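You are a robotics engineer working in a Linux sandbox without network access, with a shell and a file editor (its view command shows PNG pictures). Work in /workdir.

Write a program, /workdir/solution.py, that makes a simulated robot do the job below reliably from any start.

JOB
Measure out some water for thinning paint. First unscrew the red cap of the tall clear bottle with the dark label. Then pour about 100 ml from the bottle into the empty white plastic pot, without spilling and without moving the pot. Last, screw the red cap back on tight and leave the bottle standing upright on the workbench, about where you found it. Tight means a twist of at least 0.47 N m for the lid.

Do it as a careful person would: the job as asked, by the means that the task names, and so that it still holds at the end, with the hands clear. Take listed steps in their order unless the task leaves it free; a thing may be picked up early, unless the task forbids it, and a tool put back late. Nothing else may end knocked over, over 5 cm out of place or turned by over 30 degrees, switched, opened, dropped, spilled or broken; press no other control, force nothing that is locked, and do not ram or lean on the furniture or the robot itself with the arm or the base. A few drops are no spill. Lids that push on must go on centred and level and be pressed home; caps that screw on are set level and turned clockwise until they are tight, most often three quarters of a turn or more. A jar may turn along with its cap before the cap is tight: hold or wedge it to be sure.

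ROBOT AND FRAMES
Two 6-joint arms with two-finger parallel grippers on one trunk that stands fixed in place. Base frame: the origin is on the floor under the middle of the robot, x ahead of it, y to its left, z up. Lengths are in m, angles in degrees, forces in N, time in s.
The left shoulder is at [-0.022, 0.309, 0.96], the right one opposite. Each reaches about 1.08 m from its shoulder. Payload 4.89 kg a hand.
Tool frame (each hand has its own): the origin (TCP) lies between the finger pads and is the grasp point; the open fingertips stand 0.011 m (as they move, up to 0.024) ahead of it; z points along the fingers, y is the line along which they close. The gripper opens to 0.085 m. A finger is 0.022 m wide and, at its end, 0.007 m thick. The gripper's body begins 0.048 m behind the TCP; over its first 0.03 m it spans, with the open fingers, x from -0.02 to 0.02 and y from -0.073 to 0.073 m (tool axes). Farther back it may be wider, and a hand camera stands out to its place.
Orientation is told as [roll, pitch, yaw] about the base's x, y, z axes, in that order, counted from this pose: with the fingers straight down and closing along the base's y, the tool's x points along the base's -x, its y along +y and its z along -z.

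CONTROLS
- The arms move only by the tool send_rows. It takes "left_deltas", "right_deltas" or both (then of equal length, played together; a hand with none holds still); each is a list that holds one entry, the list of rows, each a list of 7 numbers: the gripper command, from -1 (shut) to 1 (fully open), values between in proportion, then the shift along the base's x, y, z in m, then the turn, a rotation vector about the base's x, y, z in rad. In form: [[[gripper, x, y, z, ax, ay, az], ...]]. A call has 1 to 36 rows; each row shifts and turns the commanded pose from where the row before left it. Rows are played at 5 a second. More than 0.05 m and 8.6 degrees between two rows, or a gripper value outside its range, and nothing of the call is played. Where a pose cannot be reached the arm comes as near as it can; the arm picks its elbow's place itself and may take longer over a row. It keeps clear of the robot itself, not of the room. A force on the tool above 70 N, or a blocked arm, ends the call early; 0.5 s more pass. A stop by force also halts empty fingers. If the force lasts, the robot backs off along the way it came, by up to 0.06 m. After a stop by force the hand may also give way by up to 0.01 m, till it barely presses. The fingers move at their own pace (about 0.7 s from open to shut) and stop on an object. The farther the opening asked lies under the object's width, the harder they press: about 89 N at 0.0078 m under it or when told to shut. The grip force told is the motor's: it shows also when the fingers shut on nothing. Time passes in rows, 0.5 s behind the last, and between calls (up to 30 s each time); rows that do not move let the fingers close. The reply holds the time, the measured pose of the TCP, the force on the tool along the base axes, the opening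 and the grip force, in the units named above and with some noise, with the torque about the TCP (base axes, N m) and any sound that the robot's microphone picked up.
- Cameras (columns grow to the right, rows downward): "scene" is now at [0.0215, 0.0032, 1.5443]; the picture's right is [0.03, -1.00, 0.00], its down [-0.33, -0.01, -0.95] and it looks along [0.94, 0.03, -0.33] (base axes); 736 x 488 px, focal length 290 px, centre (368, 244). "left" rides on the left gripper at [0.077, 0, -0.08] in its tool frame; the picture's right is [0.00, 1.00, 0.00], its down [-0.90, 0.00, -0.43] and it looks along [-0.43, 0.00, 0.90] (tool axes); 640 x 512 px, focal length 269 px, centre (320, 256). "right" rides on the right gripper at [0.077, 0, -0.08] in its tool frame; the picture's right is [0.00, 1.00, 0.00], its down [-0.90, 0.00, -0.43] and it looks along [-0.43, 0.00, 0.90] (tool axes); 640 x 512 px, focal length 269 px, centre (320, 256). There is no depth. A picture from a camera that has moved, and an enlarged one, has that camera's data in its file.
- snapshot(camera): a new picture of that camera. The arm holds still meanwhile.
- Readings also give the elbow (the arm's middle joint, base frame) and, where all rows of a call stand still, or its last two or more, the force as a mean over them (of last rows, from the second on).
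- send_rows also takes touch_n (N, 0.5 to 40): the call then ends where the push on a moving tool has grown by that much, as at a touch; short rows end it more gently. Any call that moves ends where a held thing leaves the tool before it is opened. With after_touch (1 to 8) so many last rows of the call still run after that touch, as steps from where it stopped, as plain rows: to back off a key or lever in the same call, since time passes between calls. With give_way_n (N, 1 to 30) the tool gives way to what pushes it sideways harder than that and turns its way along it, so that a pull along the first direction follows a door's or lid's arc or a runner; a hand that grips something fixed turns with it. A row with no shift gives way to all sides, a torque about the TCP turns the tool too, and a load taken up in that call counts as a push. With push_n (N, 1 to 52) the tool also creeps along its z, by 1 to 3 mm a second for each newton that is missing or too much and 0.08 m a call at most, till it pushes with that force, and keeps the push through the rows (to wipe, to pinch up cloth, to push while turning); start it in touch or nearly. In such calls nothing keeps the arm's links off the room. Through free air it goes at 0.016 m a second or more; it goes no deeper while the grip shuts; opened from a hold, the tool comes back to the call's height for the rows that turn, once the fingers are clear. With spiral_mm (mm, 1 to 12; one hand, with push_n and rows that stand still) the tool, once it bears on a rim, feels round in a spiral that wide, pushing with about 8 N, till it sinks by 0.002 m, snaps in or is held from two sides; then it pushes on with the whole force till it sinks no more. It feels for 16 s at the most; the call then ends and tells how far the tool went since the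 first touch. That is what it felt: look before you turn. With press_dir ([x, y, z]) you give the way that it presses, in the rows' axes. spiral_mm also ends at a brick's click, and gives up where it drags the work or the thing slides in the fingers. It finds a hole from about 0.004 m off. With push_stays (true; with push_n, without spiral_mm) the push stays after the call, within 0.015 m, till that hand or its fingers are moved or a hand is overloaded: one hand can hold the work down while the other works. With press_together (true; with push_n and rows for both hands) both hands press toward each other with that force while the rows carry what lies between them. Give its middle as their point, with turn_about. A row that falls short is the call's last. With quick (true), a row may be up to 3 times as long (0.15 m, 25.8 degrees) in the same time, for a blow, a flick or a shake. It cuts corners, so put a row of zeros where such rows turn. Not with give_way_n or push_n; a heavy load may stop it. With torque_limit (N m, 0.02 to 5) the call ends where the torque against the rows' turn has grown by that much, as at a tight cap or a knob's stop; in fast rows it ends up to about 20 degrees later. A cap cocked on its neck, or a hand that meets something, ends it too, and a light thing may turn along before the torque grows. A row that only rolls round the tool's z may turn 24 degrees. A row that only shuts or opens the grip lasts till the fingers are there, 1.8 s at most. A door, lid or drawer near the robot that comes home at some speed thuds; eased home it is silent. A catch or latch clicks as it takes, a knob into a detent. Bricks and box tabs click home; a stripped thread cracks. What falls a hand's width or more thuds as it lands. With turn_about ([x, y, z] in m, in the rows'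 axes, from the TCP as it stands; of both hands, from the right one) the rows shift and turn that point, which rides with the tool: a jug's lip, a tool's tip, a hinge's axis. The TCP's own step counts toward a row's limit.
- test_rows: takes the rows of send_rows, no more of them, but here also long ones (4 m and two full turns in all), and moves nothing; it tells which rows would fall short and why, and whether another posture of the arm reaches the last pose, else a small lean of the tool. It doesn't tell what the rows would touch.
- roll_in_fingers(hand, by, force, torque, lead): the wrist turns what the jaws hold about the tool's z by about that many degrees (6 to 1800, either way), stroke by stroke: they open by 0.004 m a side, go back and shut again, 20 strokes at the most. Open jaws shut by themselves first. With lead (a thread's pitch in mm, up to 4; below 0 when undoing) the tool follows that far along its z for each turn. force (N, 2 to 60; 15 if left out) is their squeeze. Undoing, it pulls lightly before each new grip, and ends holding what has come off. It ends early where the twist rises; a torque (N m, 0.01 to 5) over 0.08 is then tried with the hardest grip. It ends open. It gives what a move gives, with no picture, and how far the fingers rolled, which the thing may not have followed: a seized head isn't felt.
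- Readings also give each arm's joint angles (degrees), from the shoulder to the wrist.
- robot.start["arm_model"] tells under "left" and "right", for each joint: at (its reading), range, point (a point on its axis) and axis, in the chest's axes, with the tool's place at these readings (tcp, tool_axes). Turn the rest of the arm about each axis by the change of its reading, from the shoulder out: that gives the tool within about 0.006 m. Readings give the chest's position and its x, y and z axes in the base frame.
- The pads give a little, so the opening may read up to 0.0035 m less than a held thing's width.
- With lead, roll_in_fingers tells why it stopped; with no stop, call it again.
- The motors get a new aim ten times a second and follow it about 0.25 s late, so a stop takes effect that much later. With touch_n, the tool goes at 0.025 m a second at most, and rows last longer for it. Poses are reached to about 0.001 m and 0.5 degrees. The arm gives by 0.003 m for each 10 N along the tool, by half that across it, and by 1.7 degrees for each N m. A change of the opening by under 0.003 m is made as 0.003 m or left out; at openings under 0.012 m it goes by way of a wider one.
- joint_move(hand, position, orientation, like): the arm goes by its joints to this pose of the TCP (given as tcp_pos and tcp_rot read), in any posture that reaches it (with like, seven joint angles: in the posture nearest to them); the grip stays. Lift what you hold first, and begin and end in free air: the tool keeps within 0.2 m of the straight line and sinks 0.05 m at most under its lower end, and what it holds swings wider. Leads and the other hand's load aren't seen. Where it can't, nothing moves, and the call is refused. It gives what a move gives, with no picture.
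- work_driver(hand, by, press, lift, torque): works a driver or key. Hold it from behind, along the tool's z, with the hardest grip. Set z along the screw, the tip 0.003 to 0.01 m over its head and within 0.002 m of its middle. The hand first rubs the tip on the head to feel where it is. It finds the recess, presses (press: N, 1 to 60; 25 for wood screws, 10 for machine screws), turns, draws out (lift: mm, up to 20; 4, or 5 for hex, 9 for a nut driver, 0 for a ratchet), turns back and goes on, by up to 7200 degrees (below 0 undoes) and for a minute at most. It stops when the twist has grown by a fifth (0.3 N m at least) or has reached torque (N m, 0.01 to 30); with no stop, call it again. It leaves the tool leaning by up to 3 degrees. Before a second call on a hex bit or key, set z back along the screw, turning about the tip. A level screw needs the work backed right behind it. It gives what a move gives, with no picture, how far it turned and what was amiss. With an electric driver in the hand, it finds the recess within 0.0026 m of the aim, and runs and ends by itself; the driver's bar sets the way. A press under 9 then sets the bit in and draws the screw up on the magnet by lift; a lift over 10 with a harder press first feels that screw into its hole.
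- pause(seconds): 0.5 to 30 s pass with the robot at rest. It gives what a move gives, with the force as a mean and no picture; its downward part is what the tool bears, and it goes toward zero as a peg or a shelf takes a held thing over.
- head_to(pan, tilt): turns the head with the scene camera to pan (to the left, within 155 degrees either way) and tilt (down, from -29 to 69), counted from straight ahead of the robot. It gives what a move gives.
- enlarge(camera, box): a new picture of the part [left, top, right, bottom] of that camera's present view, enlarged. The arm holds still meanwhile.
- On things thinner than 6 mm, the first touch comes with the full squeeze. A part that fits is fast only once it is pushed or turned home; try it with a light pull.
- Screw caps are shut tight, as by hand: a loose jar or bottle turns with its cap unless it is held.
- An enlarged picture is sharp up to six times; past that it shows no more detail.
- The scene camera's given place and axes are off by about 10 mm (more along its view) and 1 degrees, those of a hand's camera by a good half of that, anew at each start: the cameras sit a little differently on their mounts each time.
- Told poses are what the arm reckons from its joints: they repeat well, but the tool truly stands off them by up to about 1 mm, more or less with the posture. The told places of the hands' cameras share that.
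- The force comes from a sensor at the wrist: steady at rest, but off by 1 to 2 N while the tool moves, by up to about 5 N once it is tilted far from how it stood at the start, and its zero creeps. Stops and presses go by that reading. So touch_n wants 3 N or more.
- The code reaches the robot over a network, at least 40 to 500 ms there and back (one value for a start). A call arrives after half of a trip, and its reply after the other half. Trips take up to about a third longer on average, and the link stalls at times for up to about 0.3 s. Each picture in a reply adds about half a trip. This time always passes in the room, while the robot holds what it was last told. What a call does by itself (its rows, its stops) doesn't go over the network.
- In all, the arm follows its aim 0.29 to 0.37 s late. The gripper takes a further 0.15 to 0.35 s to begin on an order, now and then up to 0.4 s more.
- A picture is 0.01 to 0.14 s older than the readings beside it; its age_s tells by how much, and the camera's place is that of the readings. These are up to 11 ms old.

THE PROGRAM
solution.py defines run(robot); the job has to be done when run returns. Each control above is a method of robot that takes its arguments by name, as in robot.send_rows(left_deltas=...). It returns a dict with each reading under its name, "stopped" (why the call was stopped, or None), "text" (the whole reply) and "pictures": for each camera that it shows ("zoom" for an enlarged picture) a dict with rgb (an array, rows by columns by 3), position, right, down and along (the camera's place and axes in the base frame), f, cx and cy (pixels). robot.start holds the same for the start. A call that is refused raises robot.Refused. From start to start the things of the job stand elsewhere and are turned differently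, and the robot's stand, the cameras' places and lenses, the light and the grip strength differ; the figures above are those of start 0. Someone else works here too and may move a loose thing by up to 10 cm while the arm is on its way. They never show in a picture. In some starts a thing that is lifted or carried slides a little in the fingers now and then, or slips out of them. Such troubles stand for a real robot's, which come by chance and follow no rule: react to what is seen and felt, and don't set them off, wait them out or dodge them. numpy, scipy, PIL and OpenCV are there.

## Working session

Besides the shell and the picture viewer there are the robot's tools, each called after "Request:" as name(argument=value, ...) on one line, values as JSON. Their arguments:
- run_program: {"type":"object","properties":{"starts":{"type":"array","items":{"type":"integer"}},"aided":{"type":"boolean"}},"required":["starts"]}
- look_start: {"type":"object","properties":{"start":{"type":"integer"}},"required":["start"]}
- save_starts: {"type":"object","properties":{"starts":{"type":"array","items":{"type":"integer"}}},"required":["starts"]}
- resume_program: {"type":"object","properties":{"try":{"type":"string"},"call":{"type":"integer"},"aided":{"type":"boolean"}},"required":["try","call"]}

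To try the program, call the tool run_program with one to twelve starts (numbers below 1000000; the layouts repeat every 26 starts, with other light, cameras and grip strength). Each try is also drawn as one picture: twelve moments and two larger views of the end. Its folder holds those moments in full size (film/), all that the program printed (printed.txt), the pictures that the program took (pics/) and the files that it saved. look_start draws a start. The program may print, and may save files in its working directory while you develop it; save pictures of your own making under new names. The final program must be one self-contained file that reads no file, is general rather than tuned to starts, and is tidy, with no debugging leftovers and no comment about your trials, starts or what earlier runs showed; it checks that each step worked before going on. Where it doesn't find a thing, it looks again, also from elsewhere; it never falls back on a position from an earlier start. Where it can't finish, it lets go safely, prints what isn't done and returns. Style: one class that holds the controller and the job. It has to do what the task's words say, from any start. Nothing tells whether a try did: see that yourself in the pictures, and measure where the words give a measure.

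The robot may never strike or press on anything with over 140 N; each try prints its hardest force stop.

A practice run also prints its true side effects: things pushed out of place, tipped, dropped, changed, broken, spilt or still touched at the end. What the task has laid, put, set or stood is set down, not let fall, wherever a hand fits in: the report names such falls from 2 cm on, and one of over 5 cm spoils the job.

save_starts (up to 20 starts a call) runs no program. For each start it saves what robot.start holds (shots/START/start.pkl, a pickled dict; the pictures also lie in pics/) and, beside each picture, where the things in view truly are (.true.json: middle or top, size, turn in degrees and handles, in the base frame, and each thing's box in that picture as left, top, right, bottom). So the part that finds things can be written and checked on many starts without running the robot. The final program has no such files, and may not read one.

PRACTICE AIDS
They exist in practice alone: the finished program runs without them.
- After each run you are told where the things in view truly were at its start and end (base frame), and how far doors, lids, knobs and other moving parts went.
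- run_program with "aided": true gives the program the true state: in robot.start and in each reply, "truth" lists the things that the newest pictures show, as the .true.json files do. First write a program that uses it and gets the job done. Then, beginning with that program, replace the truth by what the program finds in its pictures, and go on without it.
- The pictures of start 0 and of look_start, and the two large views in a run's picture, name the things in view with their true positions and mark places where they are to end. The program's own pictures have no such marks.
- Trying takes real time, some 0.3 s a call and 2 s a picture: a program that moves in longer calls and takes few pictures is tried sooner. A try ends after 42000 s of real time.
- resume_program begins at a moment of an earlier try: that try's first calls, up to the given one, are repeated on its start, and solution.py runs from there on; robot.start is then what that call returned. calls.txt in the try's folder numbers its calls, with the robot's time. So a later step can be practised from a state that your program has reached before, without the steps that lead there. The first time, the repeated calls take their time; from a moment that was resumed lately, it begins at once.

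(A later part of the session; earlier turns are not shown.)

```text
truly, parts that move: driver trigger slides from 0 (shut) to 8 (open) mm: -0 at the start, -0 to -0 on the way, -0 at the end; driver chuck turns from 0 (shut) to 360 (open) degrees: -0 at the start, -0 to -0 on the way, -0 at the end; fixings drawer slides from 0 (shut) to 340 (open) mm: 0 at the start, 0 to 0 on the way, 0 at the end; first screw slides from 0 (shut) to 18 (open) mm: 0 at the start, 0 to 0 on the way, 0 at the end; second screw slides from 0 (shut) to 18 (open) mm: 0 at the start, 0 to 0 on the way, 0 at the end; first nail slides from 0 (shut) to 18 (open) mm: 0 at the start, 0 to 0 on the way, 0 at the end; tools drawer slides from 0 (shut) to 340 (open) mm: 0 at the start, 0 to 0 on the way, 0 at the end; abrasives drawer slides from 0 (shut) to 340 (open) mm: 0 at the start, 0 to 0 on the way, 0 at the end
89 w0.0344 g43 F[0.3, 0.2, 0.2] | mix [0.896, 0.164, 0.953] t0 y73 
 122.0   166 send_ tilt     dei@l [-6, 0, 2] t1 y138 w0.071 g33 F[1.3, -3.7, -6.5] | lid@r [-1, 0, 12] t0 y89 w0.0344 g43 F[0.0, 0.2, 0.2] | mix [0.896, 0.164, 0.953] t0 y73 
 124.6   171 send_ back     dei@l [-12, 0, 1] t2 y135 w0.0707 g30 F[1.3, -3.9, -6.2] | lid@r [0, 0, 13] t0 y89 w0.0344 g43 F[-0.1, 0.2, 0.1] | mix [0.896, 0.164, 0.953] t0 y73 
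 128.9   179 send_ back     dei@l [-26, 1, 0] t4 y86 w0.0707 g30 F[1.5, -3.0, -7.0] | lid@r [-1, 0, 12] t0 y89 w0.0344 g43 F[0.1, -0.1, 0.4] | mix [0.896, 0.164, 0.953] t0 y73 
 132.3   189 send_ back     dei@l [-26, 1, 0] t4 y86 w0.0707 g30 F[1.5, -2.9, -7.4] | lid@r [-1, 0, 13] t0 y6 w0.0344 g43 F[-0.5, 0.1, 0.1] | mix [0.896, 0.164, 0.953] t0 y73 
 133.7   193 send_ capon    dei@l [-26, 1, 0] t4 y86 w0.0707 g30 F[1.4, -2.7, -7.0] | lid@r [-1, 0, 12] t0 y6 w0.0344 g43 F[0.3, 0.2, 0.2] | mix [0.896, 0.164, 0.953] t0 y73 
send_rows stopped: stopped in row 14 (right hand): the force on the tool changed by as much as was asked; the commanded pose now lies on the row's line, as far along as the tool got
 138.0   203 send_ capon    dei@l [-26, 1, 0] t4 y86 w0.0707 g30 F[1.3, -3.6, -6.7] | lid@r [0, 0, 12] t0 y6 w0.0344 g43 F[-0.2, 0.0, 0.0] | mix [0.896, 0.164, 0.953] t0 y73 ["stopped in row 14 (right hand): the force on the tool changed by as much as was asked; the commanded pose now lies on the row's line, as far along as the tool got"]
   seat [0.5704, -0.103, 1.1844] [ 0.5707 -0.1035  1.1957]
roll_in_fingers stopped: the grip shut on nothing
 161.7   253 roll_ screw    dei@l [-26, 1, 0] t5 y86 w0.0707 g31 F[0.94, -3.09, -8.32] | mix [0.896, 0.164, 0.953] t0 y73 ['heard: thud', 'fingers rolled: 220.0', 'strokes: 2', 'stopped: the grip shut on nothing']
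 163.3   257 send_ screw    dei@l [-27, 1, 0] t5 y86 w0.0707 g30 F[1.6, -3.2, -6.6] | mix [0.896, 0.164, 0.953] t0 y73 
 166.2   262 send_ screw    dei@l [-27, 1, 0] t5 y86 w0.0707 g31 F[1.7, -3.4, -6.8] | mix [0.896, 0.164, 0.953] t0 y73 
 169.8   269 send_ put      dei@l [-26, 1, -3] t0 y110 w0.0707 g31 F[-1.2, -3.3, 1.7] | mix [0.896, 0.164, 0.953] t0 y73 
 171.2   271 send_ put      dei@l [-20, 0, -5] t0 y111 w0.0707 g30 F[-2.0, -1.0, 27.9] | mix [0.896, 0.164, 0.953] t0 y73 
 173.8   275 send_ put      dei@l [-21, 0, -6] t0 y111 w0.0851 g0 F[1.4, -3.6, -2.28] | mix [0.896, 0.164, 0.953] t0 y73 
 175.6   276 send_ put      dei [0.891, -0.092, 1.031] t0 y111 | mix [0.896, 0.164, 0.953] t0 y73

start 13: the program ran to its end; ended at 172 s after 88 calls; force stops 0; side effects: none; picture: runs/007_start13/film.png
truly, at the start (base frame, m): deionised water bottle middle [0.788, -0.359, 1.031], turned -109.0 degrees; mixing pot middle [0.753, 0.169, 0.953], turned 6.0 degrees
truly, at the end (base frame, m): deionised water bottle middle [0.752, -0.09, 1.031], turned -99.0 degrees; mixing pot middle [0.753, 0.169, 0.953], turned 6.0 degrees; lid middle [0.752, -0.09, 1.146], turned -91.0 degrees; battery pack middle [0.951, -0.17, 0.936], turned -90.0 degrees; fixings drawer middle [0.878, -0.04, 0.77], slid to 0.0 (shut 0.0, open 0.34)
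truly, parts that move: driver trigger slides from 0 (shut) to 8 (open) mm: -0 at the start, -0 to -0 on the way, -0 at the end; tools drawer slides from 0 (shut) to 340 (open) mm: 0 at the start, 0 to 0 on the way, 0 at the end; driver chuck turns from 0 (shut) to 360 (open) degrees: -0 at the start, -0 to -0 on the way, -0 at the end; fixings drawer slides from 0 (shut) to 340 (open) mm: 0 at the start, 0 to 0 on the way, 0 at the end; first screw slides from 0 (shut) to 18 (open) mm: 0 at the start, 0 to 0 on the way, 0 at the end; second screw slides from 0 (shut) to 18 (open) mm: 0 at the start, 0 to 0 on the way, 0 at the end; abrasives drawer slides from 0 (shut) to 340 (open) mm: 0 at the start, 0 to 0 on the way, 0 at the end
 t1 y-119 w0.0343 g44 F[-0.1, -1.4, 0.4] | mix [0.753, 0.169, 0.953] t0 y6 
 123.0   174 send_ back     dei@l [-5, 0, 2] t1 y-114 w0.0725 g37 F[-0.7, 0.0, -6.0] | lid@r [1, 0, 13] t1 y-119 w0.0343 g44 F[0.3, -0.5, 0.6] | mix [0.753, 0.169, 0.953] t0 y6 
 126.2   181 send_ back     dei@l [-5, 0, 2] t1 y-114 w0.0725 g37 F[-0.2, -0.3, -6.4] | lid@r [0, 0, 13] t1 y158 w0.0343 g44 F[-0.5, -0.8, 0.2] | mix [0.753, 0.169, 0.953] t0 y6 
 127.4   184 send_ capon    dei@l [-5, 0, 2] t1 y-114 w0.0725 g36 F[-0.5, -0.5, -6.3] | lid@r [1, 0, 14] t1 y158 w0.0343 g45 F[0.4, -1.0, 1.5] | mix [0.753, 0.169, 0.953] t0 y6 
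send_rows stopped: stopped in row 14 (right hand): the force on the tool changed by as much as was asked; the commanded pose now lies on the row's line, as far along as the tool got
 131.0   192 send_ capon    dei@l [-5, -1, 2] t1 y-114 w0.0725 g37 F[-0.6, -0.8, -6.7] | lid@r [1, 0, 13] t1 y158 w0.0343 g44 F[-0.2, 0.0, 1.4] | mix [0.753, 0.169, 0.953] t0 y6 ["stopped in row 14 (right hand): the force on the tool changed by as much as was asked; the commanded pose now lies on the row's line, as far along as the tool got"]
   seat [0.5724, -0.1021, 1.1894] [ 0.5721 -0.1026  1.1966]
roll_in_fingers stopped: the twist at the wrist rose to the torque asked for
 160.4   247 roll_ screw    dei@l [-5, 0, 0] t1 y-124 w0.0708 g27 F[-0.15, 0.4, -6.38] | lid@r [0, 1, 15] t1 y-116 w0.0512 g0 F[-0.5, -0.71, 0.46] | mix [0.753, 0.169, 0.953] t0 y6 ['fingers rolled: 266.0', 'strokes: 4', 'stopped: the twist at the wrist rose to the torque asked for']
 161.8   251 send_ screw    dei@l [-5, 0, 0] t1 y-124 w0.0708 g26 F[0.0, 0.5, -6.4] | lid@r [0, 1, 75] t1 y-116 w0.0852 g0 F[-0.2, -0.4, 0.2] | mix [0.753, 0.169, 0.953] t0 y6 
 164.8   256 send_ screw    dei@l [-6, 0, 0] t1 y-124 w0.0708 g26 F[-0.4, -0.3, -5.7] | lid [0.571, -0.102, 1.172] t1 y-116 | mix [0.753, 0.169, 0.953] t0 y6 
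 167.2   260 send_ put      dei@l [-5, 0, 0] t1 y-99 w0.0708 g27 F[-0.7, -1.2, -6.8] | lid [0.754, -0.09, 1.164] t1 y-91 | mix [0.753, 0.169, 0.953] t0 y6 
 168.3   262 send_ put      dei@l [-5, 0, 0] t1 y-99 w0.0708 g26 F[-0.6, -2.1, -2.0] | lid [0.755, -0.091, 1.146] t1 y-91 | mix [0.753, 0.169, 0.953] t0 y6 
 170.1   265 send_ put      dei@l [-6, 1, -1] t0 y-99 w0.0852 g0 F[-1.1, -0.82, -1.14] | lid [0.752, -0.09, 1.146] t0 y-91 | mix [0.753, 0.169, 0.953] t0 y6 
 171.9   267 send_ put      dei [0.752, -0.09, 1.031] t0 y-99 | lid [0.752, -0.09, 1.146] t0 y-91 | mix [0.753, 0.169, 0.953] t0 y6

start 15: the program ran to its end; ended at 183 s after 71 calls; force stops 0; side effects: none; picture: runs/007_start15/film.png
truly, at the start (base frame, m): deionised water bottle middle [0.891, -0.056, 1.031], turned -121.0 degrees; mixing pot middle [0.905, 0.174, 0.953], turned 2.0 degrees
truly, at the end (base frame, m): deionised water bottle middle [0.892, -0.056, 1.031], turned -126.0 degrees; mixing pot middle [0.905, 0.174, 0.953], turned 2.0 degrees; lid middle [0.892, -0.056, 1.145], turned 50.0 degrees; battery pack middle [1.101, -0.12, 0.936], turned -90.0 degrees; fixings drawer middle [1.028, 0.01, 0.77], slid to 0.0 (shut 0.0, open 0.34)
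truly, parts that move: fixings drawer slides from 0 (shut) to 340 (open) mm: 0 at the start, 0 to 0 on the way, 0 at the end; driver trigger slides from 0 (shut) to 8 (open) mm: -0 at the start, -0 to -0 on the way, -0 at the end; driver chuck turns from 0 (shut) to 360 (open) degrees: -0 at the start, -0 to -0 on the way, -0 at the end; abrasives drawer slides from 0 (shut) to 340 (open) mm: 0 at the start, 0 to 0 on the way, 0 at the end
w0.0713 g31 F[-1.4, 1.1, -8.3] | lid@r [0, 1, 12] t0 y118 w0.034 g46 F[0.3, -0.2, 0.5] | mix [0.905, 0.174, 0.953] t0 y2 ["stopped in row 9 (right hand): the force on the tool changed by as much as was asked; the commanded pose now lies on the row's line, as far along as the tool got"]
   seat [0.573, -0.1034, 1.2033] [ 0.5728 -0.1029  1.1962]
 127.5   210 send_ spiral   dei@l [-6, 0, 3] t1 y-155 w0.0707 g30 F[-0.69, 0.97, -15.28] | lid@r [0, 0, 12] t1 y118 w0.034 g45 F[-0.7, 0.18, 8.35] | mix [0.905, 0.174, 0.953] t0 y2 ['the right tool went since the first touch: [-0.0019, -0.0042, -0.0001]']
t_tcp_pos: [0.5709, -0.1076, 1.2011]
right_tcp_rot: [-0.9, -0.5, 90.3]
right_ft_force: [2.1, 1.0, 8.2]
right_mean force: [-0.7, 0.18, 8.35]
right_ft_torque: [0.13, -0.02, -0.02]
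right_gripper_width: 0.034
right_grip_force: 45.3
right_joint angles: [18.4, 12.6, 0.0, 67.6, 81.2, 89.8, -71.8]
right_elbow: [0.146, -0.384, 1.3749]
right joints allow a turn about the tool's z of: [240.0, -100.0]
the right tool went since the first touch: [-0.0019, -0.0042, -0.0001]
chest position: [0.0003, -0.0, 0.96]
chest axes: [[1.0, 0.0, -0.0002], [0.0, 1.0, 0.0], [0.0002, 0.0, 1.0]]
head pan, tilt: [-8.0, 31.9]
roll_in_fingers stopped: the twist at the wrist rose to the torque asked for
 168.9   304 roll_ screw    dei@l [-5, 0, 2] t1 y-156 w0.0707 g31 F[-1.69, 1.31, -7.35] | lid@r [-1, 1, 13] t1 y21 w0.05 g0 F[0.68, -0.31, 0.57] | mix [0.905, 0.174, 0.953] t0 y2 ['fingers rolled: 448.0', 'strokes: 5', 'stopped: the twist at the wrist rose to the torque asked for']
 170.7   308 send_ screw    dei@l [-5, 0, 2] t1 y-156 w0.0707 g31 F[-1.6, 1.3, -7.4] | lid@r [-2, 0, 72] t1 y21 w0.0848 g0 F[0.2, 0.3, -0.5] | mix [0.905, 0.174, 0.953] t0 y2 
 173.8   315 send_ screw    dei@l [-5, 0, 2] t1 y-156 w0.0707 g31 F[-1.4, 1.3, -7.2] | lid [0.572, -0.104, 1.172] t1 y21 | mix [0.905, 0.174, 0.953] t0 y2 
 177.2   322 send_ put      dei@l [-6, 0, 2] t1 y-126 w0.0707 g30 F[-1.6, 0.3, -6.5] | lid [0.895, -0.057, 1.164] t1 y51 | mix [0.905, 0.174, 0.953] t0 y2 
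 178.6   324 send_ put      dei@l [-6, 0, 3] t1 y-126 w0.0707 g30 F[-1.5, 0.4, -0.9] | lid [0.896, -0.058, 1.146] t1 y51 | mix [0.905, 0.174, 0.953] t0 y2 
 181.3   329 send_ put      dei@l [-7, 0, 1] t0 y-126 w0.0851 g0 F[-0.95, 0.38, -2.27] | lid [0.892, -0.056, 1.145] t0 y50 | mix [0.905, 0.174, 0.953] t0 y2 
 183.1   331 send_ put      dei [0.892, -0.056, 1.031] t0 y-126 | lid [0.892, -0.056, 1.145] t0 y50 | mix [0.905, 0.174, 0.953] t0 y2
```

```bash
cd /workdir; ls; ls runs; wc -l dev/*; cat dev/kin.py dev/base.py
```

```text
dev
pics
runs
shots
solution.py
start0
002_start2
003_start2
004_start2
005_start2
006_start0
006_start1
007_start10
007_start11
007_start12
007_start13
007_start15
007_start3
007_start4
007_start5
007_start6
007_start7
007_start8
007_start9
   36 dev/base.py
   19 dev/e1.py
   39 dev/e2.py
   55 dev/e3.py
   23 dev/e4.py
  137 dev/e5.py
   14 dev/geo.py
   41 dev/kin.py
   13 dev/mont.py
   22 dev/t1.py
   28 dev/t2.py
   18 dev/util.py
  445 total
import numpy as np
from scipy.spatial.transform import Rotation as Rot
DOWN = np.diag([-1.0, 1.0, -1.0])
UP = np.array([0,0,1.0])
def rot(v): return Rot.from_rotvec(v).as_matrix()
def from_rpy(a): return Rot.from_euler('xyz', a, degrees=True).as_matrix() @ DOWN
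def to_rpy(R):
    import warnings
    with warnings.catch_warnings():
        warnings.simplefilter('ignore')
        return Rot.from_matrix(R @ DOWN).as_euler('xyz', degrees=True)
def side(az, pitch=0.0):
    """fingers level, heading az, camera on top; pitch>0 points down"""
    R = np.array([[0,0,1.0],[0,-1,0],[1,0,0]])
    return rot(UP*np.radians(az)) @ rot(np.array([0,1.0,0])*np.radians(pitch)) @ R
def top(yaw): return rot(UP*np.radians(yaw)) @ DOWN
class Kin:
    def __init__(s, start, hand):
        m = start['arm_model'][hand]
        s.at = np.array(m['at']); s.range = np.array(m['range'])
        s.c = np.array(start['chest position'])
        s.pt = np.array(m['point']) + s.c; s.ax = np.array(m['axis'])
        s.tcp = np.array(m['tcp']) + s.c; s.R = np.array(m['tool_axes']).T
    def fk(s, q):
        R = np.eye(3); t = np.zeros(3); pts = []; axs = []
        for p, a, d in zip(s.pt, s.ax, np.radians(np.array(q) - s.at)):
            pts.append(R @ p + t); axs.append(R @ a)
            J = rot(a * d)
            t = R @ (p - J @ p) + t; R = R @ J
        return R @ s.tcp + t, R @ s.R, np.array(pts), np.array(axs)
    def ik(s, p, R, seed):
        q = np.array(seed, float)
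        for _ in range(100):
            pp, RR, pts, axs = s.fk(q)
            e = np.r_[p - pp, 0.3*Rot.from_matrix(R @ RR.T).as_rotvec()]
            if np.linalg.norm(e) < 2e-4: return q
            J = np.c_[np.cross(axs, pp - pts), 0.3*axs].T
            dq = np.degrees(J.T @ np.linalg.solve(J @ J.T + 1e-4*np.eye(6), e))
            dq *= min(1, 15/np.abs(dq).max())
            q = np.clip(q + dq, s.range[:,0], s.range[:,1])
        return None
class Base:
    def __init__(s, robot):
        s.robot = robot; s.r = robot.start
        s.kin = {h: Kin(robot.start, h) for h in ('left','right')}
        s.grip = {'left':1.0,'right':1.0}
    def pose(s, h):
        return np.array(s.r[h+'_tcp_pos']), from_rpy(s.r[h+'_tcp_rot'])
    def call(s, name, show=False, **kw):
        r = getattr(s.robot, name)(**kw)
        if 'left_tcp_pos' in r: s.r = r
        if show: print('---', name, {k:v for k,v in kw.items() if 'deltas' not in k}); print(r['text']); print(list(r.keys()), list(r.get('pictures',{})))
        elif r.get('stopped'): print(name, 'stopped:', r['stopped'])
        return r
    def q(s,h): return np.array(s.r[h+'_joint angles'])
    def jmove(s, h, p, R, seed=None, show=False):
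        q = s.kin[h].ik(np.array(p), R, s.q(h) if seed is None else seed)
        print('jmove', h, np.round(p,3), None if q is None else np.round(q,1))
        return s.call('joint_move', show, hand=h, position=[float(v) for v in p], orientation=[float(v) for v in to_rpy(R)], like=[float(v) for v in q])
    def rows(s, h, rows, show=False, **kw):
        return s.call('send_rows', show, **{h+'_deltas': [[[float(v) for v in r] for r in rows]]}, **kw)
    def move(s, h, p=None, R=None, step=0.03, turn=6, show=False, **kw):
        p0, R0 = s.pose(h)
        d = np.zeros(3) if p is None else np.array(p) - p0
        w = np.zeros(3) if R is None else Rot.from_matrix(R @ R0.T).as_rotvec()
        n = int(max(1, np.ceil(np.linalg.norm(d)/step), np.ceil(np.degrees(np.linalg.norm(w))/turn)))
        rows = [[s.grip[h], *(d/n), *(w/n)]]*n
        for i in range(0, n, 36):
            r = s.rows(h, rows[i:i+36], show, **kw)
            if r['stopped']: break
        return r
    def jaws(s, h, width, show=False, n=1):
        s.grip[h] = float(np.clip(width/0.085*2-1, -1, 1))
        return s.rows(h, [[s.grip[h],0,0,0,0,0,0]]*n, show)
    def truth(s, name):
        for t in s.r.get('truth', []):
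            if name in t['name']: return t
```

```bash
cd /workdir; cat dev/e5.py; cat dev/geo.py dev/mont.py
```

```text
import time, json
BENCH=0.91; GRIP_H=0.125
SEED={'side':[20,35,0,90,25,-90,0],'top':[20,10,0,70,80,90,20]}
class X(Base):
    def call(s, name, show=False, **kw):
        r = Base.call(s, name, show, **kw)
        if 'truth' in r:
            s.tru = {t['name']:t for t in r['truth']} | {k:v for k,v in getattr(s,'tru',{}).items() if k not in [t['name'] for t in r['truth']]}
            s.seen = [t['name'] for t in r['truth']]
        if 'time' in r:
            o=[]
            for n,h in (('deionised water bottle',s.hb),('lid',s.hc),('mixing pot',None)):
                if n in s.seen:
                    t=s.tru[n]; c=np.array(t['centre'])
                    if h:
                        p,R=s.pose(h); o.append(f"{n[:3]}@{h[0]} {np.round(R.T@(c-p)*1000).astype(int).tolist()} t{t['tilt']} y{t['yaw']:.0f} w{r[h+'_gripper_width']} g{r[h+'_grip_force']:.0f} F{r.get(h+'_mean force',r[h+'_ft_force'])}")
                    else: o.append(f"{n[:3]} {t['centre']} t{t['tilt']} y{t['yaw']:.0f}")
            extra=[l for l in r['text'].split('\n') if not l.startswith(('time','left','right','chest','head'))]
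            print(f"{r['time']:6.1f} {time.time()-s.t0:5.0f} {name[:5]} {s.tag:8s}", ' | '.join(o), extra or '')
        return r
    def bxy(s): return np.array(s.tru['deionised water bottle']['centre'][:2])
    def pxy(s): return np.array(s.tru['mixing pot']['centre'][:2])
    def shot(s, cam, tag, p=None, half=None):
        c=s.call('snapshot',camera=cam)['pictures'][cam]; s.save(c,tag)
        if p is not None:
            d=np.array(p)-c['position']; z=d@c['along']; u=c['cx']+c['f']*(d@c['right'])/z; v=c['cy']+c['f']*(d@c['down'])/z; h=half*c['f']/z
            H,W=c['rgb'].shape[:2]
            c=s.call('enlarge',camera=cam,box=[int(max(0,u-h)),int(max(0,v-h)),int(min(W,u+h)),int(min(H,v+h))])['pictures']['zoom']; s.save(c,tag+'Z')
    def save(s,c,tag):
        s.n+=1
        pickle.dump(dict(cam=c,truth=s.tru,seen=s.seen,r={k:v for k,v in s.r.items() if k not in('pictures','text','truth')}),open(f'd{s.n:02d}_{tag}.pkl','wb'))
    def heading(s,h,xy,pot):
        best=None
        for az in range(-80,81,5):
            R=side(az); u=R[:,2]; g=np.r_[xy,BENCH+GRIP_H]
            q=s.kin[h].ik(g,R,SEED['side'])
            if q is None or q[3]<28 or not -145<q[5]<-35: continue
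            d=pot-xy; a=np.clip(d@u[:2],-0.45,0); cl=np.linalg.norm(d-a*u[:2])
            if cl<0.125: continue
            cost=abs(az)/90+abs(q[5]+90)/60+max(0,0.18-cl)*20+max(0,50-q[3])/20
            if best is None or cost<best[0]: best=(cost,az)
        return None if best is None else best[1]
    def pick(s,h,az,jm=False):
        s.tag='approach'
        R=side(az); u=R[:,2]; g=np.r_[s.bxy(),BENCH+GRIP_H]
        s.move(h,g-0.24*u+[0,0,0.06],R,step=0.045,turn=8)
        s.shot(h,'far',g+[0,0,0.11],0.06)
        g=np.r_[s.bxy(),BENCH+GRIP_H]
        s.move(h,g-0.09*u,R)
        s.shot(h,'near',g+[0,0,0.11],0.04)
        g2=np.r_[s.bxy(),BENCH+GRIP_H]
        if np.linalg.norm(g2-g)>0.005: g=g2; s.move(h,g-0.09*u,R)
        s.move(h,g,R,step=0.02)
        s.hb=h; s.tag='grip'
        s.jaws(h,0.067); s.shot(h,'held')
        return g
    def lift(s,h,g,dz):
        for k in range(3):
            s.tag='lift'; s.move(h,g+[0,0,dz],step=0.01); s.call('pause',seconds=0.5)
            if s.tru['deionised water bottle']['centre'][2]>1.031+dz-0.012: return
            print('SLIPPED'); s.shot(h,'slipped'); s.jaws(h,0.085); g[:2]=s.bxy(); s.move(h,g); s.jaws(h,0.067)
    def weigh(s,h):
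        s.tag='weigh'
        p,R=s.pose(h)
        s.move(h,p+[0,0,0.003]); a=s.call('pause',seconds=1)[h+'_mean force'][2]
        s.jaws(h,0.080); b=s.call('pause',seconds=1)[h+'_mean force'][2]; b=s.call('pause',seconds=1)[h+'_mean force'][2]
        print('WEIGHT',round(b-a,3))
        s.move(h,p); s.jaws(h,0.067)
    def put(s,h,g,R):
        s.tag='put'
        s.move(h,g+[0,0,0.02],R,step=0.025); s.move(h,g+[0,0,0.0005],R,step=0.01)
        s.jaws(h,0.085); s.hb=None
        s.move(h,g-0.12*R[:,2],R)
def run(robot):
    s=X(robot); s.hb=s.hc=None; s.tag='start'; s.t0=time.time(); s.n=0
    s.tru={t['name']:t for t in robot.start['truth']}
    PARK=[0.40,-0.55,1.30]
    s.move('right',PARK,top(0),step=0.048)
    s.jmove('left',[0.55,0.22,1.2],side(-35),SEED['side'])
    s.call('head_to',pan=-8,tilt=32)
    s.shot('scene','survey',[0.88,-0.12,1.0],0.45)
    home=None
    az=s.heading('left',s.bxy(),s.pxy())
    if az is None:
        azr=s.heading('right',s.bxy(),s.pxy())
        s.jmove('right',[0.55,-0.22,1.2],side(35),SEED['side'])
        home=s.pick('right',azr)
        pot=s.pxy()
        cands=[np.array([x,y]) for y in pot[1]-np.arange(0.26,0.15,-0.02) for x in np.linspace(pot[0],min(pot[0],home[0]),3)]
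        spot=next(c for c in cands if s.heading('left',c,pot) is not None and s.heading('right',c,pot) is not None)
        azs=s.heading('right',spot,pot); print('SPOT',spot,azr,azs)
        s.lift('right',home,0.025)
        s.put('right',np.r_[spot,home[2]],side(azs))
        s.move('right',[0.55,-0.22,1.2],side(35),step=0.045)
        s.jmove('right',PARK,top(0),SEED['top'])
        az=s.heading('left',s.bxy(),s.pxy())
    print('AZ',az)
    g=s.pick('left',az); s.weigh('left')
    s.lift('left',g,0.03)
    W=np.array([0.57,-0.10,1.065]); s.tag='carry'
    s.move('left',W,side(-50),step=0.025); s.shot('left','air')
    s.tag='capgo'
    s.move('right',W+[-0.0,0,0.175],top(0),step=0.045); s.shot('right','capfar',W+[0,0,0.11],0.045); s.shot('scene','air')
    c=np.array(s.tru['lid']['centre']) if 'lid' in s.seen else W+[0,0,0.11]
    s.move('right',c+[0,0,0.013],step=0.015); s.shot('right','capnear')
    s.hc='right'; s.tag='unscrew'
    s.call('roll_in_fingers',hand='right',by=-900,force=30,lead=-3)
    off,Roff=s.pose('right'); s.grip['right']=(s.r['right_gripper_width']-0.006)/0.085*2-1
    s.shot('right','capoff',off+[0,0,-0.012],0.03); s.shot('left','off',W+[0,0,0.09],0.026)
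    s.tag='caplift'; s.move('right',off+[0,0,0.04],step=0.008); s.shot('right','caplift')
    s.tag='cappark'; s.move('right',off+[0,-0.2,0.04]); s.shot('right','cappark'); s.shot('left','open')
    s.tag='topot'
    pot=np.r_[s.pxy(),BENCH+0.085]
    s.move('left',pot+[-0.14,0.18,0.10],side(0),step=0.025); s.shot('left','pot',pot,0.08)
    pot=np.r_[s.pxy(),BENCH+0.085]
    s.move('left',pot+[0,0.14,0.10],side(0),step=0.025); s.shot('scene','pot',pot,0.15)
    s.tag='tilt'
    s.move('left',None,rot(np.array([np.radians(40),0,0]))@side(0),turn=5); s.shot('left','tilted')
    s.move('left',None,side(0),turn=5)
    s.tag='back'
    s.move('left',pot+[-0.2,0.14,0.10],side(0),step=0.025)
    s.move('left',W,side(-50),step=0.025); s.shot('left','back',W+[0,0,0.09],0.026)
    s.move('right',off+[0,0,0.05],top(90),turn=8); s.shot('right','neck',off+[0,0,0.038],0.03)
    s.tag='capon'
    s.move('right',off+[0,0,0.025],top(90),turn=8); s.shot('scene','capon',W+[0,0,0.12],0.06)
    s.move('right',off-[0,0,0.015],step=0.003,touch_n=4)
    print('   seat',s.r['right_tcp_pos'],off)
    if s.r['right_tcp_pos'][2]>off[2]-0.004:
        s.tag='spiral'
        s.rows('right',[[s.grip['right'],0,0,0,0,0,0]]*5,push_n=8,spiral_mm=6); print(s.r['text'][-600:])
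    s.tag='screw'
    s.call('roll_in_fingers',hand='right',by=900,force=30,lead=3,torque=0.65)
    s.grip['right']=1; s.shot('right','screwed')
    s.move('right',s.pose('right')[0]+[0,0,0.06]); s.hc=None
    s.move('right',PARK,top(0),step=0.045,turn=8)
    s.put('left',g,side(az))
    s.shot('scene','end')
import numpy as np, json, cv2
def load(path):
    c = json.load(open(path[:-4]+'.json'))
    for k in ('position','right','down','along'): c[k]=np.array(c[k])
    c['rgb']=cv2.imread(path)[...,::-1].copy()
    return c
def ray(c,u,v): return c['along']+c['right']*(u-c['cx'])/c['f']+c['down']*(v-c['cy'])/c['f']
def onz(c,u,v,z):
    d=ray(c,u,v); return c['position']+d*(z-c['position'][2])/d[2]
def onx(c,u,v,x):
    d=ray(c,u,v); return c['position']+d*(x-c['position'][0])/d[0]
def proj(c,p):
    d=np.array(p)-c['position']; z=d@c['along']
    return np.stack([c['cx']+c['f']*(d@c['right'])/z, c['cy']+c['f']*(d@c['down'])/z],-1)
import sys, pickle, glob, cv2, numpy as np, os
def mont(ims, out, cols=4, w=480, labels=None):
    h=int(w*0.8); rows=(len(ims)+cols-1)//cols
    M=np.zeros((rows*h,cols*w,3),np.uint8)
    for i,im in enumerate(ims):
        s=min(w/im.shape[1],h/im.shape[0]); t=cv2.resize(np.ascontiguousarray(im),None,fx=s,fy=s,interpolation=cv2.INTER_AREA)[:h,:w].copy()
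        if labels: cv2.putText(t,labels[i],(4,16),0,0.5,(0,255,0),1,cv2.LINE_AA)
        M[(i//cols)*h:(i//cols)*h+t.shape[0],(i%cols)*w:(i%cols)*w+t.shape[1]]=t
    cv2.imwrite(out,M[...,::-1])
if __name__=='__main__':
    fs=[f for a in sys.argv[3:] for f in sorted(glob.glob(a))]
    ims=[pickle.load(open(f,'rb'))['cam']['rgb'] if f.endswith('pkl') else cv2.imread(f)[...,::-1] for f in fs]
    mont(ims,'/tmp/m.png',int(sys.argv[1]),int(sys.argv[2]),[f.split('/')[-2][4:]+' '+os.path.basename(f)[:-4] for f in fs])
```

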